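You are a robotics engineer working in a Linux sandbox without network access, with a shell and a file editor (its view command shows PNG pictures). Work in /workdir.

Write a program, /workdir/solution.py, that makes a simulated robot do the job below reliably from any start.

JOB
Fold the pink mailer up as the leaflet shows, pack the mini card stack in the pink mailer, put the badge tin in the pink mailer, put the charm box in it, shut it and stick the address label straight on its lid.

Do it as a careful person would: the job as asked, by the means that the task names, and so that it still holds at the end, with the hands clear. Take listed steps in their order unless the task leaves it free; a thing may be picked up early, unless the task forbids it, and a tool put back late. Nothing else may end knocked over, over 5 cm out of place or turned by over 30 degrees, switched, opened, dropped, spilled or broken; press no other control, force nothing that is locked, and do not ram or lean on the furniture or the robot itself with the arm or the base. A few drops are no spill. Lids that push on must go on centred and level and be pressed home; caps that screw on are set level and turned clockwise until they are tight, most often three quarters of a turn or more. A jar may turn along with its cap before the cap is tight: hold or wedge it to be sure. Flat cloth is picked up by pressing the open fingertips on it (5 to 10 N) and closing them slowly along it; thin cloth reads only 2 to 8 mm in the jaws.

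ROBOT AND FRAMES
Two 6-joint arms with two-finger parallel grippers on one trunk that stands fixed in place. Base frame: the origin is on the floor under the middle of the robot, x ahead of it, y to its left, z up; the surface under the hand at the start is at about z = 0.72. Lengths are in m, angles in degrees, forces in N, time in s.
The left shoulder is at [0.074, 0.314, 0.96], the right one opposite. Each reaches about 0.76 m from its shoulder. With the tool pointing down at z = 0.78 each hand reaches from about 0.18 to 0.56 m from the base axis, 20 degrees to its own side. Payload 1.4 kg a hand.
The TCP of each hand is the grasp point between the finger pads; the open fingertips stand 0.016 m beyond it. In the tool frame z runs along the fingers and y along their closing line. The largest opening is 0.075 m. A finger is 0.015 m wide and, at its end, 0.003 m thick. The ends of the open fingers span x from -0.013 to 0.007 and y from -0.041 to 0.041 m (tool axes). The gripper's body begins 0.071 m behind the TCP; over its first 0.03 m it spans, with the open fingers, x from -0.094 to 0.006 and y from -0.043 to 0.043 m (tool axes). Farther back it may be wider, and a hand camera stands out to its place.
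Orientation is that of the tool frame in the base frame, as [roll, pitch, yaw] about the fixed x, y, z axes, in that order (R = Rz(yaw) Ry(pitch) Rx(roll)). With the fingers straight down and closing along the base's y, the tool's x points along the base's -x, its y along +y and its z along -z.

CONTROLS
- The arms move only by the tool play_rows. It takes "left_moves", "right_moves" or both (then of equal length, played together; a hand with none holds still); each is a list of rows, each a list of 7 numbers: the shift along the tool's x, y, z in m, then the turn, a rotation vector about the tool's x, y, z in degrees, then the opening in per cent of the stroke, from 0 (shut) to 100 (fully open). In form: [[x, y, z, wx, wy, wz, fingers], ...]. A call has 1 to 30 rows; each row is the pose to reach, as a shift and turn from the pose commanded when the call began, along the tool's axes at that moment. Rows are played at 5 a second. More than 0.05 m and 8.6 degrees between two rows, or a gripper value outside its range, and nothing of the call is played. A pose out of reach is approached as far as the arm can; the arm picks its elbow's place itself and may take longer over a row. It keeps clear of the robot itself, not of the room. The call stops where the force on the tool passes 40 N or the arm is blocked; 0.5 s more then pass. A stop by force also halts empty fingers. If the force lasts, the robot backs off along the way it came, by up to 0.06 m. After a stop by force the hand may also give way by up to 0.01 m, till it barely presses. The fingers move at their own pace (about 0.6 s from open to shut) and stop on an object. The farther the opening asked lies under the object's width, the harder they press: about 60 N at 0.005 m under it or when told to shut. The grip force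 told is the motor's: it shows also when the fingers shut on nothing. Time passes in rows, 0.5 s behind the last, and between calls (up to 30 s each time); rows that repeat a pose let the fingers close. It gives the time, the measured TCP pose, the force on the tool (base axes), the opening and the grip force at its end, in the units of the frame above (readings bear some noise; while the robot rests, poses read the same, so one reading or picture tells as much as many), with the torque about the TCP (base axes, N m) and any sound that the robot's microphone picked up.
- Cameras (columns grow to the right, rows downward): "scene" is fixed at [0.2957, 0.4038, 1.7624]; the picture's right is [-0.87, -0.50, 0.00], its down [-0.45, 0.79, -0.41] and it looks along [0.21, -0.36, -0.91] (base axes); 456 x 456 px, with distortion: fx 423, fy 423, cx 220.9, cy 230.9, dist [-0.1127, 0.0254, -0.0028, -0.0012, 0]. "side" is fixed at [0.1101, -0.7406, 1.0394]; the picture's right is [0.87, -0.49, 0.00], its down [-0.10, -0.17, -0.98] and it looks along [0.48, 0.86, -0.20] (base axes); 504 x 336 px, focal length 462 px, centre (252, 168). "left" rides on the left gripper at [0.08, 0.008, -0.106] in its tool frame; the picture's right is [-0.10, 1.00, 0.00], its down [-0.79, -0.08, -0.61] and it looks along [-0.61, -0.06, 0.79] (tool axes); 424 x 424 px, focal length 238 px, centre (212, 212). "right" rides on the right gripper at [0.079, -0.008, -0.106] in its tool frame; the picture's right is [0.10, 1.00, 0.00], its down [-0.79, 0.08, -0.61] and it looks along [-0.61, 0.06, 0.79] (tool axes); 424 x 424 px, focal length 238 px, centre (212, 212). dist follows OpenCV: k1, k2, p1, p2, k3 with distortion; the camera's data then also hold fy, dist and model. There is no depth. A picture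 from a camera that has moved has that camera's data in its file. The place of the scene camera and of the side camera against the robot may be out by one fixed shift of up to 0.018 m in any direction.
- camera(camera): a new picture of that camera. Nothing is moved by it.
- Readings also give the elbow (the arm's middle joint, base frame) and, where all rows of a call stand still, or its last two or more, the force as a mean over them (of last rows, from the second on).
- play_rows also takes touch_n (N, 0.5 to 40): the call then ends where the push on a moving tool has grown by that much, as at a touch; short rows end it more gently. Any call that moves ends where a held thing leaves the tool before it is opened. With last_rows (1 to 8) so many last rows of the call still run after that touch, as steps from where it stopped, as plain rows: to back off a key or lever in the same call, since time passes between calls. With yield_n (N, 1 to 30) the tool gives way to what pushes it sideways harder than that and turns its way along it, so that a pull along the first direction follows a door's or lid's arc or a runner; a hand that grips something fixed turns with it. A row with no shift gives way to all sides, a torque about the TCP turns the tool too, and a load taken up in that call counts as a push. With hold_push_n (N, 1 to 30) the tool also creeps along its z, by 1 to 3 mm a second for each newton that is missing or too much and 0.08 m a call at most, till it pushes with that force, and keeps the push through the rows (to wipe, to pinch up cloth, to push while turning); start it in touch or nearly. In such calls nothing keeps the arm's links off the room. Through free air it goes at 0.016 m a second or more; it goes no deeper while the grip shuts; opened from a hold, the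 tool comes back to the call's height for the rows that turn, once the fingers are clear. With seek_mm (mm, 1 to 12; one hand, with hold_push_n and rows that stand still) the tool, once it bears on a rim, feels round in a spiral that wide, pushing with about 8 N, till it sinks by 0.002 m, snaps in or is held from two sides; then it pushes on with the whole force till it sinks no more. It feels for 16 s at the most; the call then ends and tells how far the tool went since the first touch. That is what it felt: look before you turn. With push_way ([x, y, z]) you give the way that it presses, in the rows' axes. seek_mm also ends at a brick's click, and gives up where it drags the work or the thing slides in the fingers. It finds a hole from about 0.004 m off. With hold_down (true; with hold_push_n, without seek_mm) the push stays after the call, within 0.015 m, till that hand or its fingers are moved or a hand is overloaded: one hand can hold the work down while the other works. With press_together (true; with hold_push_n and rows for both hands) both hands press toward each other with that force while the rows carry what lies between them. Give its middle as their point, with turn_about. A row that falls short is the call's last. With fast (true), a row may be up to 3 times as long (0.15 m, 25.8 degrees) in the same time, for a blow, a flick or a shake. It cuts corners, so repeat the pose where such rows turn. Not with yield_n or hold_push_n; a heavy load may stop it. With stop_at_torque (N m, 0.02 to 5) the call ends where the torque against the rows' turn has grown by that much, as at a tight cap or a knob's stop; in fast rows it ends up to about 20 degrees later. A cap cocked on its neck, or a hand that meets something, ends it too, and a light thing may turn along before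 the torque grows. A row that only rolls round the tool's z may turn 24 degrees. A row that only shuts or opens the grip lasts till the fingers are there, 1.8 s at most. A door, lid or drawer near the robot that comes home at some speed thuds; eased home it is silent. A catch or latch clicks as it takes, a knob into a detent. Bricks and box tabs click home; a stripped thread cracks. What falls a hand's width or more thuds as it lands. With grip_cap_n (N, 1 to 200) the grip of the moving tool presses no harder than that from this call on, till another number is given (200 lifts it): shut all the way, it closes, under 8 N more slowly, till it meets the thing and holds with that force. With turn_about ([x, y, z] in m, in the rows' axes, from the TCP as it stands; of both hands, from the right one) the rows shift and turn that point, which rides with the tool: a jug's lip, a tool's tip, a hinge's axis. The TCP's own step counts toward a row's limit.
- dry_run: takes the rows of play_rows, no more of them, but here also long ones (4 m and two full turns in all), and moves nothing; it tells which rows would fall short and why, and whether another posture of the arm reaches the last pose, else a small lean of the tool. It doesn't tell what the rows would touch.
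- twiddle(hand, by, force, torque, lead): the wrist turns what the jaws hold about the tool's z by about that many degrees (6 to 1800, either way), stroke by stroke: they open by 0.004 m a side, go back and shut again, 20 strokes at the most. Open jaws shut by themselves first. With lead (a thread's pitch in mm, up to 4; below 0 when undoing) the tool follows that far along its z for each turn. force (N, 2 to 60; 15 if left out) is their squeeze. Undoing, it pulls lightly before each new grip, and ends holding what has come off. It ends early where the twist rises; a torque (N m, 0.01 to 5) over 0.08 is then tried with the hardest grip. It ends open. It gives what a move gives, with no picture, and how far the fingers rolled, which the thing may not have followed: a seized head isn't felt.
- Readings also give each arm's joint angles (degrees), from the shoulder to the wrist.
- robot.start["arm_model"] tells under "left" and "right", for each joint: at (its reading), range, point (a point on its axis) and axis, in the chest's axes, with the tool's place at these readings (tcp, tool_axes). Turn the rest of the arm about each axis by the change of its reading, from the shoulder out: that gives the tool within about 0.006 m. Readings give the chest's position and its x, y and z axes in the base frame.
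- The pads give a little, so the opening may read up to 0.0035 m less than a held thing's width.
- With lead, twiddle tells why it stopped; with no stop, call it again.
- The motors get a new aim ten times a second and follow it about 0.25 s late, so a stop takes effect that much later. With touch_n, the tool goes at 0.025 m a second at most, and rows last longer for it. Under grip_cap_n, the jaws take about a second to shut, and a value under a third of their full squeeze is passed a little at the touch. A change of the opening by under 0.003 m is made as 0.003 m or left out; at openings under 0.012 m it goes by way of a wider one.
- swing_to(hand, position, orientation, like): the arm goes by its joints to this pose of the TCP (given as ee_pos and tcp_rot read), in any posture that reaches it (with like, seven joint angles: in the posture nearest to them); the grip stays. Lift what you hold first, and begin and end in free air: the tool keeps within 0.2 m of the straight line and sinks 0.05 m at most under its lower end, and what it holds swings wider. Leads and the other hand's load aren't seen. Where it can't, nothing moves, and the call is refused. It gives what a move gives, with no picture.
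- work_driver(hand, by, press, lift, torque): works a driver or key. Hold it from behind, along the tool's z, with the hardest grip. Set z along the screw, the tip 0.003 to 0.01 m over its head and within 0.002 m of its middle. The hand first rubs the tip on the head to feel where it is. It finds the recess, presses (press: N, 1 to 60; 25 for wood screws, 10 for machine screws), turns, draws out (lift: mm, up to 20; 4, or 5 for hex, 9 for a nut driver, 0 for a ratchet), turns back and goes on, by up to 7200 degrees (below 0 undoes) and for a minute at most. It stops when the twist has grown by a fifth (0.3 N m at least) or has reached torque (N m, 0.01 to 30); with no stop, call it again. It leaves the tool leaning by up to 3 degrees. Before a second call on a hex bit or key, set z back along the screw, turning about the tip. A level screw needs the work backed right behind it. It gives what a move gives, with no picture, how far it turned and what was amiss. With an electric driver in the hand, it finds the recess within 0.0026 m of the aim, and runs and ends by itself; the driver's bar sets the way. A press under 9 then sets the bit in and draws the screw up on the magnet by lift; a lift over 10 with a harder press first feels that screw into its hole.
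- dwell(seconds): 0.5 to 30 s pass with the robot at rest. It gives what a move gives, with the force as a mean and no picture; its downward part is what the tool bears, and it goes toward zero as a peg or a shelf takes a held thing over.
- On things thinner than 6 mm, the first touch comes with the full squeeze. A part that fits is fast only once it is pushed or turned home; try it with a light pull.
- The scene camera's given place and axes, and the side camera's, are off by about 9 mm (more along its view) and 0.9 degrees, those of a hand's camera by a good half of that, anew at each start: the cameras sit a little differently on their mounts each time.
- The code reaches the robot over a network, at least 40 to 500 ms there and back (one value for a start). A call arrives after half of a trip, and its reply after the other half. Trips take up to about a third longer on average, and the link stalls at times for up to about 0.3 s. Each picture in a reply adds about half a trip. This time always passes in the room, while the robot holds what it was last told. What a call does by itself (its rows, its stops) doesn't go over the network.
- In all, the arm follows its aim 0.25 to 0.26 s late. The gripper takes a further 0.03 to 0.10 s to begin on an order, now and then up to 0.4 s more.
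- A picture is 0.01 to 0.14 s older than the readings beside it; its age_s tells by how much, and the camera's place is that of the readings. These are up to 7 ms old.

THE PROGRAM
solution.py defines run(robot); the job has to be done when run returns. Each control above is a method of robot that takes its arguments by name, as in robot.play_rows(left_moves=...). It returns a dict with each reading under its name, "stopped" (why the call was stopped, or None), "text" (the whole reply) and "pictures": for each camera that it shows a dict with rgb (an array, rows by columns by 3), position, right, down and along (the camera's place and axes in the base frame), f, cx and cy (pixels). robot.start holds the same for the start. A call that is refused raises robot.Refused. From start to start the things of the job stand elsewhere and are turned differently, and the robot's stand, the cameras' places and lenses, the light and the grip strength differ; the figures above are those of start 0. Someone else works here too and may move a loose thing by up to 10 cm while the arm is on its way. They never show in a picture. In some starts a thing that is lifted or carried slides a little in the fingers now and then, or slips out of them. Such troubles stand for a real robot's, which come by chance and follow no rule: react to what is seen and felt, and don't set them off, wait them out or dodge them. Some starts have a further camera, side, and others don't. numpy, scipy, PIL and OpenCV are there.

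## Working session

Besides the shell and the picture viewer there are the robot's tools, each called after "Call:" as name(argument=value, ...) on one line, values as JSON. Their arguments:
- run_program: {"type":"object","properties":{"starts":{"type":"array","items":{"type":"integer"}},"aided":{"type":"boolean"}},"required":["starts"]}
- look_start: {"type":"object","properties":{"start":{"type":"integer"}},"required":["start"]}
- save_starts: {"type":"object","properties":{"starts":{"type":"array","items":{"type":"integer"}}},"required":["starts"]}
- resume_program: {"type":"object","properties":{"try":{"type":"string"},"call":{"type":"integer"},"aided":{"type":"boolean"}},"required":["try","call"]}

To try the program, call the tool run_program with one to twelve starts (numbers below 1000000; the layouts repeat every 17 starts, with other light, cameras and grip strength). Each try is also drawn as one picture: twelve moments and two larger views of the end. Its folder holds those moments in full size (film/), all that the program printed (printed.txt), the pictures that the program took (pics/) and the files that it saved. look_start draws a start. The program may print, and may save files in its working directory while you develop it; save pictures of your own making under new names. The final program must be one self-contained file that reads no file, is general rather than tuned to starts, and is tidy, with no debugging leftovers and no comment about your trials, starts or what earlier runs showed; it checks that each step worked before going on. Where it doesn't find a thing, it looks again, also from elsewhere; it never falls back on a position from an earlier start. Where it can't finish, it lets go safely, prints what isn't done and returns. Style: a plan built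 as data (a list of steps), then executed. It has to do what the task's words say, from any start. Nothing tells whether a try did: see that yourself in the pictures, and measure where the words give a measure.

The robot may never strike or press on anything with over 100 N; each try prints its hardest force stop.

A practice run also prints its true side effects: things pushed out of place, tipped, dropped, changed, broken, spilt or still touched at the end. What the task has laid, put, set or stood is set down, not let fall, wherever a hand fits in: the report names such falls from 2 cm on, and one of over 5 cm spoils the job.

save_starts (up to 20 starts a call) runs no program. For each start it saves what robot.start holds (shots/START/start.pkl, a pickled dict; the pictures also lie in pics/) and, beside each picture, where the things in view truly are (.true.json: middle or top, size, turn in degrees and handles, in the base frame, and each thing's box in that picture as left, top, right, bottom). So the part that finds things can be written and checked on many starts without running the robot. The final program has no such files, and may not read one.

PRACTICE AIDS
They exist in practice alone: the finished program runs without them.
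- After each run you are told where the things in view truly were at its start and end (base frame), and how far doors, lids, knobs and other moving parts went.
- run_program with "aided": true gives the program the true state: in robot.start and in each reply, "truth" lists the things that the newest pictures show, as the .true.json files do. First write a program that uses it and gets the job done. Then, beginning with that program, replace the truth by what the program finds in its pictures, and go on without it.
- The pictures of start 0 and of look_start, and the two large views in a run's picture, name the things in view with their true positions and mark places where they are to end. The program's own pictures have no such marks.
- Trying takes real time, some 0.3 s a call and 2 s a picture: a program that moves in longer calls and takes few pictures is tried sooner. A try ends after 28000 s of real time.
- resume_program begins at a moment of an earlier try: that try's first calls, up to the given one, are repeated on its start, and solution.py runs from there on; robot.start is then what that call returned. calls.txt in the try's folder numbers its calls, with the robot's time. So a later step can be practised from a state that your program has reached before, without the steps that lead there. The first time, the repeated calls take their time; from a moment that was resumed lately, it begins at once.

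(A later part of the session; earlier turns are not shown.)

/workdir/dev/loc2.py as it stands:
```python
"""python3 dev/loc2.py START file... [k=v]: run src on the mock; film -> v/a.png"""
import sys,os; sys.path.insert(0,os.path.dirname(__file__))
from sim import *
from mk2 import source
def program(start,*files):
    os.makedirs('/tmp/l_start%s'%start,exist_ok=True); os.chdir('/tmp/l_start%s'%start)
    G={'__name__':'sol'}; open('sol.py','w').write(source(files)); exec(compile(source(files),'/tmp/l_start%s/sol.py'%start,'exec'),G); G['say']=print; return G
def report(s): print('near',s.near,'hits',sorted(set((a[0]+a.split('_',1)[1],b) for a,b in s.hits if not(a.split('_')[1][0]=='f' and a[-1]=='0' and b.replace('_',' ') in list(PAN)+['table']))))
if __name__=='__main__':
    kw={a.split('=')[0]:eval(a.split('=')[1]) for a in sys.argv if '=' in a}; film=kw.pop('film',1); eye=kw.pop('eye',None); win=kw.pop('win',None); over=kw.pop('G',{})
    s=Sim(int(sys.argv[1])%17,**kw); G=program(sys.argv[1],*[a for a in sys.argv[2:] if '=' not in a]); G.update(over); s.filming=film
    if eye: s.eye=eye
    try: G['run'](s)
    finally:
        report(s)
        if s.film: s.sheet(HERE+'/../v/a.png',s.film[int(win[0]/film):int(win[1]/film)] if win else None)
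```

```bash
cd /workdir && cat src/a_geom.py src/b_arm.py
```

```text
"""Fold the pink mailer, pack it, shut it and label it.

Lengths are in millimetres, angles in degrees, forces in newtons; poses are 4 x 4 matrices.
The mailer's own frame has x toward the lid, y to the left and z up from the table.
"""
from collections import namedtuple

import cv2
import numpy as np
from scipy.ndimage import map_coordinates
from scipy.spatial.transform import Rotation

TABLE = 720.0
CARD = 3.0
LEFT, RIGHT = 1, -1
FRONT, BACK = -1, 1
SIDE = {LEFT: "left", RIGHT: "right"}
END = {FRONT: "front", BACK: "back"}


class Trouble(Exception):
    """A step could not be carried out or did not have its effect."""


# ---------------------------------------------------------------- geometry

def vec(*values):
    return np.array(values, float)


def sin(angle):
    return np.sin(np.radians(angle))


def cos(angle):
    return np.cos(np.radians(angle))


def atan(y, x):
    return np.degrees(np.arctan2(y, x))


def wrap(angle, period=360):
    return (angle + period / 2) % period - period / 2


def unit(v):
    return v / np.linalg.norm(v, axis=-1, keepdims=True)


def turn(axis, angle):
    """Rotation(s) about the x (0), y (1) or z (2) axis."""
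    i, j = (axis + 1) % 3, (axis + 2) % 3
    pose = np.tile(np.eye(4), np.shape(angle) + (1, 1))
    pose[..., i, i] = pose[..., j, j] = cos(angle)
    pose[..., j, i] = sin(angle)
    pose[..., i, j] = -sin(angle)
    return pose


def shift(x=0.0, y=0.0, z=0.0):
    pose = np.tile(np.eye(4), np.broadcast(x, y, z).shape + (1, 1))
    pose[..., 0, 3], pose[..., 1, 3], pose[..., 2, 3] = x, y, z
    return pose


def pose_of(six):
    """Pose from a shift and a rotation vector."""
    pose = shift(*six[:3])
    pose[:3, :3] = Rotation.from_rotvec(six[3:], degrees=True).as_matrix()
    return pose


def six_of(pose):
    return np.r_[pose[:3, 3], Rotation.from_matrix(pose[:3, :3]).as_rotvec(degrees=True)]


def apply(pose, points):
    return np.asarray(points, float) @ np.swapaxes(pose[..., :3, :3], -1, -2) + (
        pose[..., None, :3, 3] if np.ndim(points) > 1 else pose[..., :3, 3])


def about(point, rotation):
    return shift(*point) @ rotation @ shift(*-np.asarray(point, float))


def flat_pose(x, y, heading, z=TABLE):
    return shift(x, y, z) @ turn(2, heading)


def heading_of(pose):
    return atan(pose[1, 0], pose[0, 0])


def attitude(fin, toward=0.0, lean=0.0):
    """Fingers down with the gripper's body toward `fin`, then tipped by `lean` toward `toward`."""
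    return turn(2, toward) @ turn(1, -np.asarray(lean)) @ turn(2, np.subtract(fin, toward)) @ turn(1, 180)


def grid(*ranges):
    """All combinations of the given values, one array for each range."""
    return [a.ravel() for a in np.meshgrid(*[np.asarray(r, float) for r in ranges], indexing="ij")]


inv = np.linalg.inv


# ---------------------------------------------------------------- the mailer

Panel = namedtuple("Panel", "parent hinge outline")
HALF_DEPTH, WALL_HEIGHT, LID_DEPTH = 51.5, 63.3, 99.8
EAR_HINGE, OUTER_HINGE, WING_HINGE = 84.9, 88.25, 77.3
CHAIN_END = 218.6


def mailer_panels():
    """Each panel's hinge on its parent, and its outline (out from the hinge, along the hinge)."""
    def strip(length, near, far=None):
        return [(0, -near), (length, -(far or near)), (length, far or near), (0, near)]

    def mirrored(outline, sign):
        return [(u, sign * v) for u, v in outline][::sign]

    ear = [(0, 3.3), (43, 3.3), (47, 7), (47, 44.8), (21.2, 59.7), (0, 59.7)]
    wing = [(0, 0.8), (12, 5.4), (24, 11.2), (38, 23.6), (53.4, 43.6), (53.4, 73.3), (0, 92.5)]
    tuck = [(0, -72.5), (38.5, -72.5), (50.5, -67.5), (55.5, -55.5), (55.5, 55.5), (50.5, 67.5), (38.5, 72.5), (0, 72.5)]
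    table = [
        ("base", None, (0, 0, 0), [(u - HALF_DEPTH, v) for u, v in strip(2 * HALF_DEPTH, OUTER_HINGE)]),
        ("front wall", "base", (-HALF_DEPTH, 0, 180), strip(62.5, EAR_HINGE)),
        ("back wall", "base", (HALF_DEPTH, 0, 0), strip(WALL_HEIGHT, EAR_HINGE)),
        ("lid", "back wall", (WALL_HEIGHT, 0, 0), strip(LID_DEPTH, WING_HINGE)),
        ("tuck flap", "lid", (LID_DEPTH, 0, 0), tuck)]
    for s, side in SIDE.items():
        table += [(f"{side} {end} ear", f"{end} wall", (0, e * s * EAR_HINGE, e * s * 90), mirrored(ear, -e * s))
                  for e, end in END.items()]
        table += [
            (f"{side} outer wall", "base", (0, s * OUTER_HINGE, s * 90), strip(63, 53)),
            (f"{side} wall top", f"{side} outer wall", (63, 0, 0), strip(7, 49)),
            (f"{side} inner wall", f"{side} wall top", (7, 0, 0), strip(60.4, 49, 46)),
            (f"{side} lid wing", "lid", (0, s * WING_HINGE, s * 90), mirrored(wing, -s))]
    return {name: Panel(parent, flat_pose(*hinge, z=0 if parent else CARD / 2), np.array(outline, float))
            for name, parent, hinge, outline in table}


PANELS = mailer_panels()


def beside(panel, points):
    """How far points, given in a panel's frame, lie outside its outline."""
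    outline = PANELS[panel].outline
    normals = unit(np.roll(outline, -1, 0) - outline)[:, ::-1] * (1, -1)
    return (points[..., :2] @ normals.T - (normals * outline).sum(1)).max(-1)


class Mailer:
    """Where the mailer stands and how far each of its hinges is folded."""

    def __init__(self, pose, angles=None):
        self.pose = pose
        self.angles = {**dict.fromkeys(PANELS, 0.0), **(angles or {})}

    def folded(self, angles, pose=None):
        return Mailer(self.pose if pose is None else pose, {**self.angles, **angles})

    def frames(self):
        frames = {None: self.pose}
        for name, panel in PANELS.items():
            frames[name] = frames[panel.parent] @ panel.hinge @ turn(1, -self.angles[name])
        del frames[None]
        return frames

    def point(self, panel, out, along, above=0.0):
        """A point given on a panel; `above` counts from the card's middle toward its inner face."""
        return apply(self.frames()[panel], vec(out, along, above))

    def distance(self, points, without=()):
        nearest = np.full(points.shape[:-1], np.inf)
        for name, frame in self.frames().items():
            if name not in without:
                local = (points - frame[:3, 3]) @ frame[:3, :3]
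                nearest = np.minimum(nearest, np.hypot(np.maximum(beside(name, local), 0), local[..., 2]))
        return nearest - CARD / 2


class Block:
    """An upright box that the arms have to keep clear of."""

    def __init__(self, pose, size):
        self.pose, self.size = pose, np.asarray(size, float)

    def distance(self, points):
        beyond = np.abs((points - self.pose[:3, 3]) @ self.pose[:3, :3]) - self.size / 2
        return np.linalg.norm(np.maximum(beyond, 0), axis=-1) + np.minimum(beyond.max(-1), 0)
# ---------------------------------------------------------------- the arms

JOINTS = [0, 1, 3, 4, 5, 6]
JOINT_RANGE = np.array([[-148, -88, 2, -88, 2, -118], [173, 118, 175, 88, 178, 118]], float)
JOINT_STIFFNESS = vec(80, 80, 80, 20, 20, 20) * 1000 * np.pi / 180
JOINT_FRICTION = vec(0.27, 0.68, 0.42, 0.4, 0.5, 0.4)
JOINT_SAG = vec(0, 0.025, 0.076, 0.464, 0.229, 0) / 1000
JOINT_PLAY = vec(0, 0.12, 0.08, 0.15, 0.33, 0)
UPPER_ARM, FOREARM, WRIST, TOOL = vec(0, 0, 264), vec(245, 0, 60), vec(74, 0, 0), vec(44, 0, 166.4)
OPEN = 75.0
FINGERTIP = vec(1, 0, 16)
BEAM = Block(shift(55, 0, 850), (220, 800, 50))

Way = namedtuple("Way", "pose grip force", defaults=(None, (0, 0, 0)))


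def gripper_balls(opening, side):
    """Centres and radii of balls that fill the gripper."""
    finger = [(5.5 - 0.14 * h, 16 - h, 1.5 + 0.14 * h) for h in (2, 6, 10.5, 16, 22.5, 30, 39, 50, 63)]
    finger += [(-4.5, 14, 1.6), (-12, 2, 2), (-20, -12, 2.5), (-28, -25, 3), (-52, -37, 3), (-80, -46, 3), (-90, -53, 4),
               (-14, -25, 5), (-25, -40, 7), (-50, -49, 6)]
    balls = [(x, s * (opening / 2 + r), z, r) for x, z, r in finger for s in (1, -1)]
    balls += [(x, y, -69, 15) for x in (-7, -32, -56, -81) for y in (-30, 0, 30)]
    balls += [(-44, 0, -110, 31), (-44, 0, -140, 31), (10, 8 * side, -122, 8), (35, 8 * side, -118, 8),
              (60, 8 * side, -114, 8), (85, 8 * side, -111, 18)]
    balls = np.array(balls, float)
    return balls[:, :3], balls[:, 3]


BEHIND_TIP = np.r_[FINGERTIP[2] - gripper_balls(0, 1)[0][:, 2], np.full(11, 200.0)]


class Arm:
    """One arm: its kinematics as read and as calibrated, and what it was last told."""

    def __init__(self, side, start):
        self.side, self.name = side, SIDE[side]
        self.foot = shift(*1000 * np.add(start["chest position"], start["arm_model"][self.name]["point"][0]))
        self.foot[2, 3] = 1000 * start["chest position"][2]
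        self.signs = vec(-side, 1, 1, 1, side, -side)
        self.errors = np.zeros(18)      # joint offsets, the foot's pose, the camera's pose on the tool
        self.read(start)
        self.command, self.aim = self.reading, self.joints
        self.grip, self.force, self.drift = min(OPEN, self.width), np.zeros(3), np.zeros(6)

    def read(self, reply):
        self.reading = shift(*1000 * np.array(reply[self.name + "_ee_pos"]))
        self.reading[:3, :3] = Rotation.from_euler("xyz", reply[self.name + "_tcp_rot"], degrees=True).as_matrix()
        self.joints = self.inverse(self.reading)[0]
        self.width = 1000 * reply[self.name + "_grip_width"]
        self.load = np.array(reply[self.name + "_contact_force"])

    def links(self, joints):
        """Frames of the six links and of the tool, as the motors reckon them."""
        a = np.moveaxis((joints - vec(0, 0, 90, 0, 90, 0)) * self.signs, -1, 0)
        frames = [self.foot @ turn(2, a[0])]
        for offset, axis, angle in zip((vec(20, 0, 0), UPPER_ARM, FOREARM, WRIST, np.zeros(3)), (1, 1, 1, 2, 0), a[1:]):
            frames.append(frames[-1] @ shift(*offset) @ turn(axis, angle))
        return frames + [frames[-1] @ turn(1, 90) @ shift(*TOOL)]

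    def inverse(self, pose):
        """Joint angles for tool poses as the motors reckon them, and how far these stay inside the arm's range."""
        wrist = inv(self.foot) @ pose @ shift(*-TOOL) @ turn(1, -90)
        swing = atan(wrist[..., 1, 3], wrist[..., 0, 3])
        m = turn(2, -swing) @ wrist
        pitch = atan(-m[..., 2, 0], m[..., 0, 0])
        pitch = np.where(pitch < -120, pitch + 360, pitch)
        out, up = m[..., 0, 3] - 20 - WRIST[0] * cos(pitch), m[..., 2, 3] + WRIST[0] * sin(pitch)
        upper, fore, span = UPPER_ARM[2], np.linalg.norm(FOREARM), np.hypot(out, up)
        bend = np.degrees(np.arccos(np.clip((span ** 2 - upper ** 2 - fore ** 2) / (2 * upper * fore), -1, 1)))
        shoulder = atan(out, up) - atan(fore * sin(bend), upper + fore * cos(bend))
        elbow = bend - atan(FOREARM[0], FOREARM[2])
        joints = np.stack([swing, shoulder, elbow, pitch - shoulder - elbow,
                           np.degrees(np.arcsin(np.clip(m[..., 1, 0], -1, 1))), atan(-m[..., 1, 2], m[..., 1, 1])], -1)
        joints = joints * self.signs + vec(0, 0, 90, 0, 90, 0)
        room = np.minimum(joints - JOINT_RANGE[0], JOINT_RANGE[1] - joints)
        room[..., 4] -= 12
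        return joints, np.minimum(room.min(-1), np.minimum(bend - 18, (upper + fore - span) / 2))

    def torques(self, frames, point, force, first=6):
        """Joint torques of a force at a point that the joints before `first` carry."""
        arms = np.stack([f[..., :3, 3] for f in frames[:6]], -2)
        axes = np.stack([f[..., :3, axis] for f, axis in zip(frames, (2, 1, 1, 1, 2, 0))], -2)
        moments = np.cross(point[..., None, :] - arms, force)
        return (axes * moments).sum(-1) * self.signs * (np.arange(6) < first)

    def sag(self, joints, force=(0, 0, 0)):
        """How far the links hang off their motors under their own weight while the tool pushes with this force."""
        f = self.links(joints)
        masses = [(1, UPPER_ARM / 2, 1.3), (2, FOREARM / 2, 0.9), (3, WRIST / 2, 0.45),
                  (6, vec(-44, 0, -170), 0.35), (6, vec(-35, 0, -90), 0.6)]
        weight = sum(self.torques(f, apply(f[i], at), vec(0, 0, -9.81 * kg), min(i + 1, 6)) for i, at, kg in masses)
        weight = weight - self.torques(f, apply(f[6], FINGERTIP), vec(*force))
        return JOINT_SAG * weight + JOINT_PLAY * np.tanh(weight / 100)

    def mounting(self, errors=None):
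        return self.foot @ pose_of((self.errors if errors is None else errors)[6:12]) @ inv(self.foot)

    def true_links(self, joints, force=(0, 0, 0)):
        return [self.mounting() @ f for f in self.links(joints + self.errors[:6] + self.sag(joints, force))]

    def solve(self, pose):
        """Motor angles that truly bring the tool to these poses, and their room to the limits."""
        joints, room = self.inverse(inv(self.mounting()) @ pose)
        joints = joints - self.errors[:6] - self.sag(joints)
        return joints, np.minimum(room, np.minimum(joints - JOINT_RANGE[0], JOINT_RANGE[1] - joints).min(-1))

    @property
    def pose(self):
        return self.true_links(self.joints, self.force)[-1]

    @property
    def target(self):
        return self.true_links(self.aim)[-1]

    def balls(self, joints, opening):
        f = self.true_links(joints)
        centres, radii = gripper_balls(opening, self.side)
        parts = [(f[6], centres, radii),
                 (f[4], [(0, 0, 0), (0, 0, 34)], [31, 31]),
                 (f[3], [(0, -10, 0), (0, 10, 0), (37, 0, 30)], [34, 34, 25]),
                 (f[2], np.linspace((0, 0, 20), FOREARM, 7)[:-1], [42] + [34] * 5)]
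        return np.concatenate([apply(p, c) for p, c, _ in parts], -2), np.concatenate([r for _, _, r in parts])

    def compensated(self, joints, force):
        """The command that makes the soft joints reach these angles and push with this force."""
        self.drift = np.clip(self.drift + (joints - self.aim) / 0.15, -1, 1)
        self.aim, self.force = joints, np.asarray(force, float)
        frames = self.links(joints)
        lead = JOINT_FRICTION * self.drift + self.torques(frames, apply(frames[6], FINGERTIP), self.force) / JOINT_STIFFNESS
        lead += self.sag(joints) - self.sag(joints, force)
        return self.links(np.clip(joints + lead, JOINT_RANGE[0] + 0.5, JOINT_RANGE[1] - 0.5))[-1]
```

```bash
cd /workdir && cat src/c_cell.py src/e_fold.py
```

```text
# ---------------------------------------------------------------- moving

Stage = namedtuple("Stage", "poses opening mailer touches cost force other", defaults=((), 0.0, (0, 0, 0), None))
ALONE = ()
PARK = {s: shift(320, s * 400, 950) @ attitude(0) for s in SIDE}


def placed(attitudes, point, tool_point=FINGERTIP):
    """Tool poses with these attitudes that put a point of the tool at a point of the room."""
    poses = np.array(attitudes)
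    poses[..., :3, 3] = point - poses[..., :3, :3] @ tool_point
    return poses


class Cell:
    """The robot and what is known of the things round it."""

    def __init__(self, robot):
        self.robot = robot
        self.arms = {side: Arm(side, robot.start) for side in SIDE}
        self.mailer = None
        self.blocks = {}
        self.sounds = []

    def call(self, control, **arguments):
        reply = getattr(self.robot, control)(**arguments)
        if "time_s" in reply:
            for arm in self.arms.values():
                arm.read(reply)
        self.sounds += [reply["sound"]] if reply.get("sound") else []
        return reply

    def wait(self, seconds):
        self.call("dwell", seconds=seconds)

    def anchor(self, side):
        """Make the commanded pose the one where the hand is, after a call that did not run to its end."""
        arm = self.arms[side]
        arm.command, arm.aim, arm.force, arm.drift = arm.reading, arm.joints, np.zeros(3), np.zeros(6)
        try:
            self.call("swing_to", hand=arm.name, position=(arm.command[:3, 3] / 1000).tolist(),
                      orientation=Rotation.from_matrix(arm.command[:3, :3]).as_euler("xyz", degrees=True).tolist())
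        except self.robot.Refused:
            pass

    def play(self, tracks, **options):
        """Play, for one hand or both, lists of (joint angles, opening, force)."""
        count = max(map(len, tracks.values()))
        limit = vec(49, 8.4) * (3 if options.get("fast") else 1)
        last = {side: self.arms[side].command for side in tracks}
        rows = []
        for i in range(count):
            steps, grips = {}, {}
            for side, track in tracks.items():
                joints, grips[side], force = track[min(i, len(track) - 1)]
                steps[side] = six_of(inv(last[side]) @ self.arms[side].compensated(joints, force))
            parts = int(max(np.linalg.norm(s.reshape(2, 3), axis=1) @ np.diag(1 / limit) @ e for s in steps.values() for e in np.eye(2))) + 1
            rows += [{side: (last[side] @ pose_of(steps[side] * (k + 1) / parts), grips[side]) for side in tracks} for k in range(parts)]
            last = {side: pose for side, (pose, _) in rows[-1].items()}
        for chunk in (rows[i:i + 30] for i in range(0, len(rows), 30)):
            moves = {}
            for side in tracks:
                arm = self.arms[side]
                moves[arm.name + "_moves"] = [[*(six_of(inv(arm.command) @ row[side][0]) / (1000, 1000, 1000, 1, 1, 1)).tolist(),
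                                               float(row[side][1] * 100 / OPEN)] for row in chunk]
            reply = self.call("play_rows", **moves, **options)
            for side, (pose, grip) in chunk[-1].items():
                self.arms[side].command, self.arms[side].grip = pose, grip
            if reply["stopped"] or any("short" in key for key in reply):
                for side in tracks:
                    self.anchor(side)
                raise Trouble(f"a move ended early ({reply['stopped'] or 'out of reach'})")

    def track(self, side, ways, pace, after=()):
        """Rows along straight lines through the ways, `pace` millimetres apart at most, from here or after other rows."""
        arm = self.arms[side]
        joints, grip, force = after[-1] if after else (arm.aim, arm.grip, arm.force)
        pose, rows = arm.true_links(joints)[-1], []
        for way in ways:
            goal = pose if way.pose is None else way.pose
            step = six_of(shift(*-FINGERTIP) @ inv(pose) @ goal @ shift(*FINGERTIP))
            push = np.subtract(way.force, force)
            count = int(max(np.linalg.norm(step[:3]) / pace, np.linalg.norm(step[3:]) / min(7, pace), np.linalg.norm(push) / 5) + 0.999) or 1
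            new_grip = grip if way.grip is None else way.grip
            for share in np.arange(1, count + 1) / count:
                joints, room = arm.solve(pose @ about(FINGERTIP, pose_of(step * share)))
                if room < -3:
                    raise Trouble(f"the {arm.name} hand cannot reach along its way")
                rows.append((joints, grip + (new_grip - grip) * share, force + push * share))
            pose, grip, force = goal, new_grip, force + push
        return rows

    def move(self, side, *ways, pace=10, rest=0, **options):
        rows = self.track(side, ways, pace)
        self.play({side: rows + rows[-1:] * rest}, **options)

    def margins(self, side, joints, stage, at_least=-np.inf):
        """By how much the arm keeps the distance that it should from each thing, for one posture or several."""
        other = self.arms[-side]
        centres, radii = self.arms[side].balls(joints, stage.opening)
        gaps = {"table": (centres[..., 2] - TABLE, np.clip(0.2 * (BEHIND_TIP - 30), -6, 12)), "beam": (BEAM.distance(centres), 32)}
        gaps.update({name: (block.distance(centres), np.clip(BEHIND_TIP / 2, 8, 22))
                     for name, block in self.blocks.items() if name not in stage.touches})
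        if stage.other is not ALONE:
            theirs, their_radii = other.balls(*(stage.other or (other.aim, other.grip)))
            apart = (centres ** 2).sum(-1)[..., None] + (theirs ** 2).sum(-1) - 2 * centres @ theirs.T
            gaps["other arm"] = ((np.sqrt(np.abs(apart)) - their_radii).min(-1), 30)
        if stage.mailer is not None:
            fingers = BEHIND_TIP < 75
            gap = np.empty(centres.shape[:-1])
            gap[..., fingers] = stage.mailer.distance(centres[..., fingers, :], stage.touches)
            gap[..., ~fingers] = stage.mailer.distance(centres[..., ~fingers, :])
            gaps["mailer"] = (gap + 7 * np.minimum(gap - radii, 0), np.clip(0.25 * (BEHIND_TIP - 14), -3, 14))
        return {name: (gap - radii - np.maximum(wanted, at_least)).min(-1) for name, (gap, wanted) in gaps.items()}

    def rate(self, side, stage, among=slice(None)):
        """Joint angles of a stage's poses, and what speaks against each of them (infinite where it is impossible)."""
        joints, room = self.arms[side].solve(stage.poses[among])
        cost = np.where(room > 1, np.broadcast_to(stage.cost, len(stage.poses))[among] + np.maximum(9 - room, 0) ** 2 / 10, np.inf)
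        if np.isfinite(cost).any():
            short = np.maximum(-np.array(list(self.margins(side, joints[room > 1], stage).values())), 0)
            cost[room > 1] += np.where(short.max(0) < 12, (short ** 2).sum(0) / 4, np.inf)
        return joints, cost

    def choose(self, side, stages):
        """Of several variants of a move, each given as one pose in every stage, the one in reach that keeps clearest."""
        solved = [self.arms[side].solve(stage.poses) for stage in stages]
        total = np.where(np.min([room for _, room in solved], axis=0) > 1, 0, np.inf)
        for (before, _), (after, _) in zip(solved, solved[1:]):
            total[np.abs(after - before).max(1) > 100] = np.inf
        for stage in stages:
            among = np.flatnonzero(np.isfinite(total))
            if len(among):
                total[among] += self.rate(side, stage, among)[1]
        if not np.isfinite(total).any():
            raise Trouble(f"no clear way for the {SIDE[side]} hand")
        return [stage._replace(poses=stage.poses[total.argmin()]) for stage in stages]

    def thread(self, side, stages):
        """One pose from each stage, so that the arm keeps clear and moves least on the way through them."""
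        layers, total, before = [], np.zeros(1), None
        for stage in stages:
            joints, cost = self.rate(side, stage)
            among = np.flatnonzero(np.isfinite(cost))
            if not len(among):
                raise Trouble(f"no clear way for the {SIDE[side]} hand")
            joints = joints[among]
            step = np.zeros((len(among), 1))
            if before is not None:
                step = ((joints ** 2).sum(1)[:, None] + (before ** 2).sum(1) - 2 * joints @ before.T) / 250
            sums = step + step ** 2 / 20 + total
            layers.append((among, sums.argmin(1)))
            total, before = sums.min(1) + cost[among], joints
        index, chosen = total.argmin(), []
        for stage, (among, previous) in zip(stages[::-1], layers[::-1]):
            chosen.insert(0, stage._replace(poses=stage.poses[among[index]]))
            index = previous[index]
        return chosen

    def follow(self, side, stages, **options):
        self.move(side, *[Way(stage.poses, stage.opening, stage.force) for stage in stages], **options)

    def route(self, side, goal, opening):
        """Corners of a path, straight in the joints, that keeps clear of everything."""
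        arm = self.arms[side]
        start = arm.aim

        def margins(joints):
            return np.min(list(self.margins(side, joints, Stage(None, opening, self.mailer), 14).values()), axis=0)

        def clear(a, b):
            count = int(np.abs(b - a).max() / 2.5) + 2
            path = np.linspace(a, b, count)
            need = np.min([np.full(count, 4.0)] + [m - 2 + 0.5 * np.abs(path - end).max(1) for end, m in ends], axis=0)
            return (margins(path) >= need).all() and (np.abs(path[:, 4] - 90) < 78).all()

        ends = list(zip((start, goal), margins(np.array([start, goal]))))
        if clear(start, goal):
            return [start, goal]
        random = np.random.default_rng(0)
        anchors = np.array([start, goal, (start + goal) / 2, arm.solve(PARK[side])[0]])
        vias = anchors[random.integers(0, 4, 500)] + random.normal(size=(500, 6)) * random.uniform(6, 28, (500, 1))
        vias = np.clip(np.vstack([anchors[3], vias]), JOINT_RANGE[0] + 5, JOINT_RANGE[1] - 5)
        vias = vias[margins(vias) > 8]
        vias = vias[np.argsort(np.linalg.norm(vias - start, axis=1) + np.linalg.norm(vias - goal, axis=1))]
        outward, inward = [], []
        for via in vias[:150]:
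            leaves, arrives = clear(start, via), clear(via, goal)
            if leaves and arrives:
                return [start, via, goal]
            link = next((other for other in (inward if leaves else outward if arrives else [])[:6] if clear(via, other)), None)
            if link is not None:
                return [start, via, link, goal] if leaves else [start, link, via, goal]
            (outward if leaves else inward if arrives else []).append(via)
        raise Trouble(f"no free path for the {arm.name} hand")

    def travel(self, side, pose, grip=None, pace=12):
        """Go through free air to a pose."""
        arm = self.arms[side]
        grip = arm.grip if grip is None else grip
        corners = self.route(side, arm.solve(pose)[0], max(grip, arm.grip))
        rows = []
        for a, b in zip(corners, corners[1:]):
            count = int(np.linalg.norm((b - a) * (1.5, 1.5, 1.5, 1, 1, 0.8)) / pace) + 2
            shares = np.arange(1, count + 1) / count
            rows += [(a + (b - a) * share, grip, np.zeros(3)) for share in 0.5 * shares + 0.25 * (1 - cos(180 * shares))]
        self.play({side: rows}, fast=True)

    def park(self, side):
        self.travel(side, PARK[side])
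# ---------------------------------------------------------------- folding

ATTITUDES = np.concatenate([attitude(*grid(range(0, 360, 20), np.arange(count) * 360 / count, [lean]))
                            for lean, count in ((0, 1), (12, 6), (24, 12), (36, 16), (48, 18), (60, 22), (70, 24), (80, 24))])
UP = vec(0, 0, 1)


def settled(angle, seconds=0.0):
    """The angle that a crease springs back to after it was held at this one."""
    return max(angle - 7, 0) * (0.68 - 0.18 * np.exp(-seconds / 11))


def chain(side, outer=0.0, bend=0.0):
    """Hinge angles of a side's outer wall, wall top and inner wall."""
    return {f"{SIDE[side]} outer wall": outer, f"{SIDE[side]} wall top": bend / 2, f"{SIDE[side]} inner wall": bend / 2}


def fingertip(finger=0, opening=0.0):
    """The end of one finger (+1 or -1 along the closing line) or of both, in the tool's frame."""
    return FINGERTIP + vec(0, finger * (opening / 2 + 1.5), 0)


def touching(attitudes, mailer, panel, spot, face=-1, finger=0, opening=0.0):
    """Poses in which a finger lies against a panel's outer (-1) or inner (+1) face with its tip at a spot.

    Also tells how far each tip stands off the face because the finger meets the panel's edge first.
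    """
    frame = mailer.frames()[panel]
    poses = placed(attitudes, apply(frame, vec(*spot, 0)), fingertip(finger, opening))
    centres, radii = gripper_balls(opening, 0)
    own = (BEHIND_TIP[:len(radii)] < 65) & (finger * centres[:, 1] >= 0)
    local = apply(inv(frame) @ poses, centres[own])
    off = np.where(beside(panel, local) < radii[own] / 2, radii[own] - face * local[..., 2], 0).max(-1)
    return shift(*np.outer(face * frame[:3, 2], off + CARD / 2)) @ poses, off


def skimming(attitudes, point, finger=0, opening=0.0):
    """Poses with a fingertip over this point and the finger's lowest part at its height."""
    poses = placed(attitudes, point, fingertip(finger, opening))
    centres, radii = gripper_balls(opening, 0)
    end = (BEHIND_TIP[:len(radii)] < 12) & (finger * centres[:, 1] >= 0)
    return shift(z=point[2] - (apply(poses, centres[end])[..., 2] - radii[end]).min(-1)) @ poses


def aside(mailer, side, poses):
    """A cost that keeps a hand's body on its own side of the mailer."""
    return -0.01 * side * apply(inv(mailer.pose) @ poses, vec(-30, 0, -130))[..., 1]


def holding(cell, side, panel, spots, work=(), states=(), opening=0.0):
    """Where a hand can pin a panel to the table, out of the way of the other hand's coming work."""
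    mailer = cell.mailer
    if opening:
        fin, lean = grid(range(0, 360, 15), range(-50, 51, 10))
        attitudes = attitude(fin, fin, lean)
    else:
        attitudes = ATTITUDES[-ATTITUDES[:, 2, 2] > cos(50)]
    attitudes = flat_pose(0, 0, heading_of(mailer.pose), 0) @ attitudes
    down = np.concatenate([skimming(attitudes, mailer.point(panel, *spot, CARD / 2), 0, opening) for spot in spots])
    cost = 3 * aside(mailer, side, down) + 8 * (1 + down[:, 2, 2])
    stages = [Stage(down @ shift(z=-40), opening, mailer, other=ALONE), Stage(down, opening, mailer, (panel,), cost, other=ALONE)]
    stages += [Stage(down, opening, state, (panel,), other=ALONE) for state in states]
    stages += [Stage(down, opening, stage.mailer, (panel,), other=(cell.arms[-side].solve(stage.poses)[0], stage.opening))
               for stage in work]
    return cell.choose(side, stages)[1]


def hold(cell, side, stage, force=15.0):
    down = stage.poses
    cell.travel(side, down @ shift(z=-40), stage.opening)
    rows = cell.track(side, [Way(shift(z=8) @ down)], 12)
    rows += cell.track(side, [Way(down), Way(None, None, -force * UP)], 4, rows)
    cell.play({side: rows})


def lift_off(cell, side):
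    """Take the push away and back off along the fingers."""
    cell.move(side, Way(None), Way(cell.arms[side].target @ shift(z=-40)), pace=15)


def crease(cell, side, hinge, approach, push, spots, seconds, held=180):
    """Push a panel round its hinge while the other hand holds the base, and ease it back."""
    mailer = cell.mailer
    work = cell.thread(side, approach + push)
    steadied = [stage for stage in work if stage.mailer.angles[hinge] <= held]
    hold(cell, -side, holding(cell, -side, "base", spots, steadied))
    cell.travel(side, work[0].poses, work[0].opening)
    cell.follow(side, work[1:len(approach)], pace=8)
    cell.trace("in", side)
    cell.follow(side, steadied[len(approach):], pace=9)
    if len(steadied) < len(work):
        cell.mailer = steadied[-1].mailer
        cell.trace("held", side)
        lift_off(cell, -side)
        cell.park(-side)
        cell.follow(side, work[len(steadied):], pace=9)
    cell.wait(seconds)
    cell.trace("far", side, SIDE[side])
    rest = settled(work[-1].mailer.angles[hinge], seconds + 2)
    back = [stage for stage in work[:len(approach) - 1:-1] if stage.mailer.angles[hinge] > rest - 25]
    cell.follow(side, back[1:], pace=12)
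    cell.mailer = mailer.folded({hinge: rest})


def gripping(frame, out, along, tilt, flip):
    """Poses that grip a panel at a spot, from its free edge, turned by `tilt` in its plane."""
    return frame @ shift(out, along) @ turn(2, tilt) @ turn(1, -90) @ turn(2, 90 * flip)


def raise_back_wall(cell, side=LEFT):
    """Take the lid by a wing and turn it over like a page, till the back wall's crease holds."""
    mailer, wall, wing = cell.mailer, "back wall", f"{SIDE[side]} lid wing"
    tilt, flip, first, middle, last = grid(range(-30, 41, 10), (1, -1), (22, 30), (0, 10, 20, 30), (-3, 5, 13))

    def stage(angle, opening=0.0, away=(0, 0, 0)):
        state = mailer.folded({wall: angle, "lid": 0})
        bend = first + (middle - first) * np.interp(angle, (20, 90), (0, 1)) + (last - middle) * np.interp(angle, (90, 140), (0, 1))
        poses = gripping(state.frames()["lid"] @ PANELS[wing].hinge @ turn(1, -bend), 40, -side * 56, side * tilt, flip)
        return Stage(shift(*mailer.pose[:3, :3] @ away) @ poses, opening, state, (wing,), bend / 30, other=ALONE)

    start = mailer.angles[wall]
    stages = [stage(start, 60, (0, side * 28, 25)), stage(start, 60, (0, side * 28, 0)), stage(start, 60)]
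    stages += [stage(angle) for angle in (start, 30, 45, 60, 74, 88, 102, 115, 128, 141)]
    work = cell.choose(side, stages)
    hold(cell, -side, holding(cell, -side, "base", [(-x, -side * y) for x in (15, 35) for y in (45, 72)], work[:-2]))
    cell.travel(side, work[0].poses, 60)
    cell.follow(side, work[1:3])
    cell.move(side, Way(None, 0), rest=2)
    cell.trace("grip", side, SIDE[side])
    cell.follow(side, work[4:-2], pace=14)
    cell.mailer = work[-3].mailer
    cell.trace("held", side, "scene")
    lift_off(cell, -side)
    cell.park(-side)
    cell.follow(side, work[-2:], pace=14)
    cell.wait(11)
    cell.trace("far", side, "scene")
    cell.follow(side, work[-2:-6:-1], pace=14)
    cell.move(side, Way(None, 40), Way(cell.arms[side].target @ shift(z=-50)), pace=15)
    cell.mailer = mailer.folded({wall: settled(141, 13)})


def raise_front_wall(cell, side=RIGHT):
    """Get the fingertips under the front wall's edge and carry it over the base."""
    mailer, wall = cell.mailer, "front wall"
    attitudes = flat_pose(0, 0, heading_of(mailer.pose), 0) @ ATTITUDES
    tilt, y = mailer.angles[wall], side * 50
    edge = -HALF_DEPTH - 62.5 * cos(tilt)
    ramps = attitudes[attitudes[:, :3, 2] @ mailer.pose[:3, 0] > sin(30)]
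    approach = [Stage(skimming(ramps, apply(mailer.pose, vec(edge + x, y, z))), 0, state, other=ALONE)
                for x, z, state in ((-18, 35, mailer), (-14, 1, mailer), (6, 1, mailer.folded({wall: tilt + 10})))]
    push = []
    for angle, out in ((tilt + 14, 53), (48, 50), (64, 47), (80, 45), (98, 45), (114, 45), (130, 45), (146, 45), (162, 45)):
        state = mailer.folded({wall: angle})
        poses, off = touching(attitudes, state, wall, (out, -y))
        push.append(Stage(poses, 0, state, (), off ** 2 / 12 + aside(mailer, side, poses) + np.where(off > 16, np.inf, 0), other=ALONE))
    crease(cell, side, wall, approach, push, [(x, -side * y) for x in (0, 15, 30) for y in (45, 72)], 2, 115)


def fold_ear(cell, side, end):
    mailer, ear = cell.mailer, f"{SIDE[side]} {END[end]} ear"
    attitudes = flat_pose(0, 0, heading_of(mailer.pose), 0) @ ATTITUDES
    along, now = -side * end * 20, mailer.angles[ear]
    approach = [Stage(placed(attitudes, mailer.point(ear, out, along + up * np.sign(along), -depth)), 0, mailer, other=ALONE)
                for out, up, depth in ((42, 12, 28), (34, 0, 16))]
    push = []
    for angle in np.linspace(now + 10, 160, 8):
        state = mailer.folded({ear: angle})
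        poses, off = touching(attitudes, state, ear, (32, along))
        push.append(Stage(poses, 0, state, (), off ** 2 / 12 + aside(mailer, side, poses) + np.where(off > 12, np.inf, 0), other=ALONE))
    crease(cell, side, ear, approach, push, [(x, -side * y) for x in (-15, 0, 15) for y in (25, 50)], 1)
```

```bash
cd /workdir && cat src/x_dev.py src/y1.py src/y2.py dev/m.sh dev/mk2.py
```

```text
# ---- development only
import os, pickle, sys, time
np.set_printoptions(precision=1, suppress=True, linewidth=200)
OUT=open('out.txt','w')
def say(*a): print(*a,file=OUT); OUT.flush()
START=int(os.getcwd().split('start')[-1]) if 'start' in os.getcwd() else 0
CAL={6:{LEFT:[.2,.3,.3,2.9,-.1,1.8,17.6,2.9,-5,-.3,-.9,-.1],RIGHT:[-.9,.2,0,.9,-2,-2.8,3.9,2.9,-3.4,.1,-.8,-.2]}}
short=lambda n:''.join(w[0] for w in n.split())
LONG={short(n):n for n in PANELS}
def ang(**a): return {LONG[k]:v for k,v in a.items()}
class Dev(Cell):
    n=0; t=0
    def __init__(s,robot):
        s.mock=hasattr(robot,'snap'); s.truth={}; s.shots=[]
        if s.mock: globals().update(JOINT_SAG=np.zeros(6),JOINT_PLAY=np.zeros(6))
        Cell.__init__(s,robot); s.note(robot.start)
        if not s.mock and START%17 in CAL:
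            for k in SIDE: s.arms[k].errors[:12]=CAL[START%17][k]
    def note(s,r):
        s.fresh=set()
        for t in r.get('truth') or []: n=t['name'].replace('pink mailer ',''); s.truth[n]=t; s.fresh.add(n)
        s.t=r.get('time_s',s.t)
    def call(s,c,**k):
        r=Cell.call(s,c,**k); s.n+=1; s.note(r)
        if r.get('sound'): say('   SOUND #%d'%s.n,r['sound'])
        if r.get('stopped') or any('short' in k for k in r): say('   STOP #%d'%s.n,r.get('stopped'),[r[k] for k in r if 'short' in k])
        return r
    def true_mailer(s):
        m=s.truth['pink mailer']; return Mailer(flat_pose(1000*m['centre'][0],1000*m['centre'][1],m['yaw']+90),{n:t['now'] for n,t in s.truth.items() if n in PANELS})
    def cheat(s,*cams):
        for c in cams: s.call('camera',camera=c)
        s.mailer=s.true_mailer()
        l=s.truth.get('address label')
        if l and 'feeder' not in s.blocks: s.blocks['feeder']=Block(flat_pose(1000*l['centre'][0],1000*l['centre'][1],l['yaw']+90)@shift(32,0,38),(144,118,76))
    def show(s,tag,side=None,cam=None,pt=FINGERTIP):
        if cam: s.call('camera',camera=cam)
        m=s.truth['pink mailer']; o=f'#{s.n} t{s.t:.0f} {tag}'
        if side:
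            a=s.arms[side]; B=inv(s.mailer.pose); o+=f' tip{apply(B@a.pose,pt)} err{apply(B@a.pose,pt)-apply(B@a.target,pt)} F{B[:3,:3]@a.load} w{a.width:.1f}'
        say(o,'|',np.array(m['centre'])*1000,round(m['yaw']+90,1),m['tilt'],' '.join(f"{short(n)}{'' if n in s.fresh else '~'}={t['now']:.{0 if abs(t['now'])>9 else 1}f}" for n,t in s.truth.items() if 'now' in t and abs(t['now'])>.45))
    def choose(s,side,stages): return s.planned(Cell.choose,side,stages)
    def thread(s,side,stages): return s.planned(Cell.thread,side,stages)
    def planned(s,f,side,stages):
        t=time.time()
        try: r=f(s,side,stages)
        except Trouble:
            say('   NO WAY',SIDE[side])
            for j,st in enumerate(stages):
                q,room=s.arms[side].solve(st.poses); k=(room>1)&np.isfinite(st.cost)
                if not k.any(): say('    ',j,'unreachable',room.max().round(1)); continue
                M=s.margins(side,q[k],st); w=np.min(list(M.values()),0); i=w.argmax(); say('    ',j,'reach',k.sum(),'free',(w>-12).sum(),{n:round(v[i]) for n,v in M.items() if v[i]<0})
            raise
        if VERBOSE:
            w={}; rooms=[]; A=[]
            for j,st in enumerate(r):
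                q,room=s.arms[side].solve(st.poses); rooms.append(room)
                for n,v in s.margins(side,q,st).items():
                    if v<w.get(n,(-1,))[0]: w[n]=(round(float(v)),j)
                R=(inv(flat_pose(0,0,heading_of(s.mailer.pose)))@st.poses)[:3,:3] if s.mailer else st.poses; tw,ln=atan(R[1,2],R[0,2]),np.degrees(np.arccos(np.clip(-R[2,2],-1,1))); U=inv(attitude(0,tw,ln))[:3,:3]@R
                a=f'{wrap(-atan(U[1,0],U[0,0])):.0f}/{tw:.0f}/{ln:.0f}'
                if not A or A[-1]!=a: A.append(a)
            say(f'   {f.__name__} {SIDE[side]} {time.time()-t:.1f}s room {min(rooms):.0f}',w,' '.join(A if VERBOSE>1 else A[:1]+A[1:][-1:]))
        return r
    def observe(s,tag='',*a,**k):
        if not s.mock: s.call('camera',camera='scene')
        guess=s.mailer; true=s.true_mailer()
        s.mailer=Mailer(true.pose,{**(guess.angles if guess else {}),**{n:a for n,a in true.angles.items() if n in s.fresh}}); s.show(tag)
    def trace(s,tag,side=None,cam=None,pt=FINGERTIP):
        if VERBOSE: s.show(tag,side,None if s.mock else cam,pt)
VERBOSE=1
def hold_base(c,side,x,y,states=(),force=15):
    m=c.mailer; fin,toward,lean=grid(range(-180,180,20),range(-180,180,20),range(0,51,10))
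    R=m.pose@attitude(fin,toward,lean); spot=apply(m.pose,vec(x,y,CARD))
    down=placed(R,spot); up=down@shift(z=-45)
    away=apply(down,vec(-44,0,-130))[:,1]*side
    i=c.choose(side,[Stage(up,0,m)]+[Stage(down,0,s,('base',)) for s in (m,*states)],cost=0.05*lean-0.08*away)
    c.travel(side,up[i],0); c.move(side,Way(down[i]@shift(z=-10)),pace=12)
    c.move(side,Way(down[i]),Way(None,None,(0,0,-force)),pace=4)
def run(robot):
    c=Dev(robot); c.cheat(); m=c.mailer; B=m.pose; var={6:'A',23:'B',40:'C',57:'D'}[START]; say(var)
    c.park(LEFT); hold_base(c,RIGHT,0,-20); c.show('hold',RIGHT)
    E=CHAIN_END; X=-24
    def xf(y,z,lean,fi=0,fd=0): return Way(B@placed(attitude(75,90,lean),vec(X,y,z),vec(6,0,16)),0,B[:3,:3]@vec(0,-fi,-fd))
    def pf(y,z,lean,fi=0,fd=0,w=40,x=X): return Way(B@placed(attitude(0,-90,lean),vec(x,y,z),vec(1,w/2+3,16)),w,B[:3,:3]@vec(0,-fi,-fd))
    px=vec(6,0,16); pp=vec(1,23,16)
    if var in 'AB':
        c.travel(LEFT,xf(E+16,35,6).pose,0); c.move(LEFT,xf(E+16,8,6)); c.move(LEFT,xf(E+14,0,6,0,2),pace=4); c.show('down',LEFT,pt=px)
        c.move(LEFT,xf(E+10,0,6,2,2),xf(E,0,6,4,2),pace=6); c.show('in',LEFT,pt=px)
        c.move(LEFT,xf(E,2,6,4),xf(E,8,6,4),xf(E+12,7,6),pace=5); c.show('flick',LEFT,'left',px)
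    if var=='A':
        c.move(LEFT,xf(E+12,0,0,0,1),xf(E-3,0,0,3,1),pace=5); c.show('in2',LEFT,pt=px)
        c.move(LEFT,xf(E-2,12,-10,3),xf(E-8,26,-30,2),pace=6); c.show('up',LEFT,'left',px)
        c.move(LEFT,xf(E+20,26,-30),xf(E+20,50,-30)); c.show('off',LEFT,'left',px)
    if var in 'CD':
        pp=vec(1,40.5,16); k=dict(w=75)
        c.travel(LEFT,pf(E+19,35,5,**k).pose,75); c.move(LEFT,pf(E+19,8,5,**k)); c.move(LEFT,pf(E+17,0,5,0,2,**k),pace=4); c.show('down',LEFT,pt=pp)
        c.move(LEFT,pf(E+13,0,5,2,2,**k),pf(E+3,0,5,4,2,**k),pace=6); c.show('in',LEFT,pt=pp)
        c.move(LEFT,pf(E+3,2,5,4,**k),pf(E+3,8,5,4,**k),pf(E+15,7,5,**k),pace=5); c.show('flick',LEFT,'left',pp)
    if var=='D':
        c.move(LEFT,pf(E+15,0,10,0,1,**k),pf(E,0,10,3,1,**k),pace=5); c.show('in2',LEFT,pt=pp)
        c.move(LEFT,pf(E-2,8,25,3,**k),pf(E-14,8,50,1,**k),pace=6); c.show('up',LEFT,'left',pp)
    else:
        if var in 'AB': c.move(LEFT,Way(shift(z=25)@c.arms[LEFT].target)); c.travel(LEFT,pf(E+15,25,55).pose,40)
        pp=vec(1,23,16)
        c.move(LEFT,pf(E+15,8,55)); c.move(LEFT,pf(E+13,0,55,0,1),pace=4); c.show('down2',LEFT,pt=pp)
        c.move(LEFT,pf(E-6,0,55,1,1),pace=5); c.show('in2',LEFT,'left',pp)
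    c.move(LEFT,pf(E-22,3,58,w=20,x=-10),pace=5); c.show('deep',LEFT,'left')
    def grip(a,w=0,tilt=0): return Way(c.mailer.folded(ang(lwt=a/2,liw=a/2)).frames()['left inner wall']@shift(46)@turn(2,tilt)@turn(1,-90)@turn(2,90),w)
    c.move(LEFT,grip(32,12),pace=4); c.move(LEFT,*[grip(a,10) for a in (45,58,75)]); c.show('turn',LEFT,'left')
    c.move(RIGHT,Way(None),Way(c.arms[RIGHT].target@shift(z=-45))); c.park(RIGHT)
    def rock(end,a,dz=0): return Way(B@shift(z=-dz)@about((end*HALF_DEPTH,0,0),turn(1,end*a))@inv(B)@g)
    for end,top,tilt in((FRONT,33,0),(BACK,45,40)):
        c.move(LEFT,grip(75,10,tilt)); c.move(LEFT,Way(None,0),rest=2); g=c.arms[LEFT].target; c.show('grip',LEFT)
        c.move(LEFT,*[rock(end,a,a*DZ) for a in np.linspace(0,top,6)]); c.wait(3); c.show('rock',LEFT,'scene'); c.show('',None,'side' if 'side' in robot.start['pictures'] else 'right')
        c.move(LEFT,*[rock(end,a) for a in np.linspace(top,0,6)]); c.show('back',LEFT,'scene'); c.move(LEFT,Way(None,10),rest=1)
    c.move(LEFT,Way(None,30),rest=2); c.move(LEFT,Way(c.arms[LEFT].target@shift(z=-50))); c.show('free',LEFT,'left'); c.show('',None,'scene')
DZ=.1
def run(robot):
    if hasattr(robot,'snap'): robot.set(fw=16,bw=16,lwt=15,liw=28); robot.step(.5); robot.start=robot.reply(); robot.start['arm_model']=robot.S0['arm_model']
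    c=Dev(robot); c.cheat(); c.mailer=c.mailer.folded(ang(bw=16))
    c.park(LEFT); c.park(RIGHT)
    raise_back_wall(c,BS); c.observe('bw'); c.park(LEFT)
    raise_front_wall(c,FS); c.observe('fw'); c.park(RIGHT)
    for side in (LEFT,RIGHT):
        for end in (BACK,FRONT):
            fold_ear(c,side,end); c.observe('ear'); lift_off(c,-side); c.park(side); c.park(-side)
FS=RIGHT
BS=LEFT
#!/bin/bash
cd /workdir; python3 dev/loc2.py "$@" 2>&1 | grep -v '^  File\|^    [a-z~^]\|^ *[~^]\|^Traceback' | sed 's/ 721.4\]/]/; s/ 0\.0 / /' | cut -c1-${W:-230}
import sys,os
d=os.path.dirname(os.path.abspath(__file__))+'/../src/'
def source(extra): return '\n\n'.join(open(d+f).read() for f in sorted(x for x in os.listdir(d) if x[0]<'x' and x.endswith('.py'))+list(extra))
if __name__=='__main__': open(d+'../solution.py','w').write(source(sys.argv[1:]))
```

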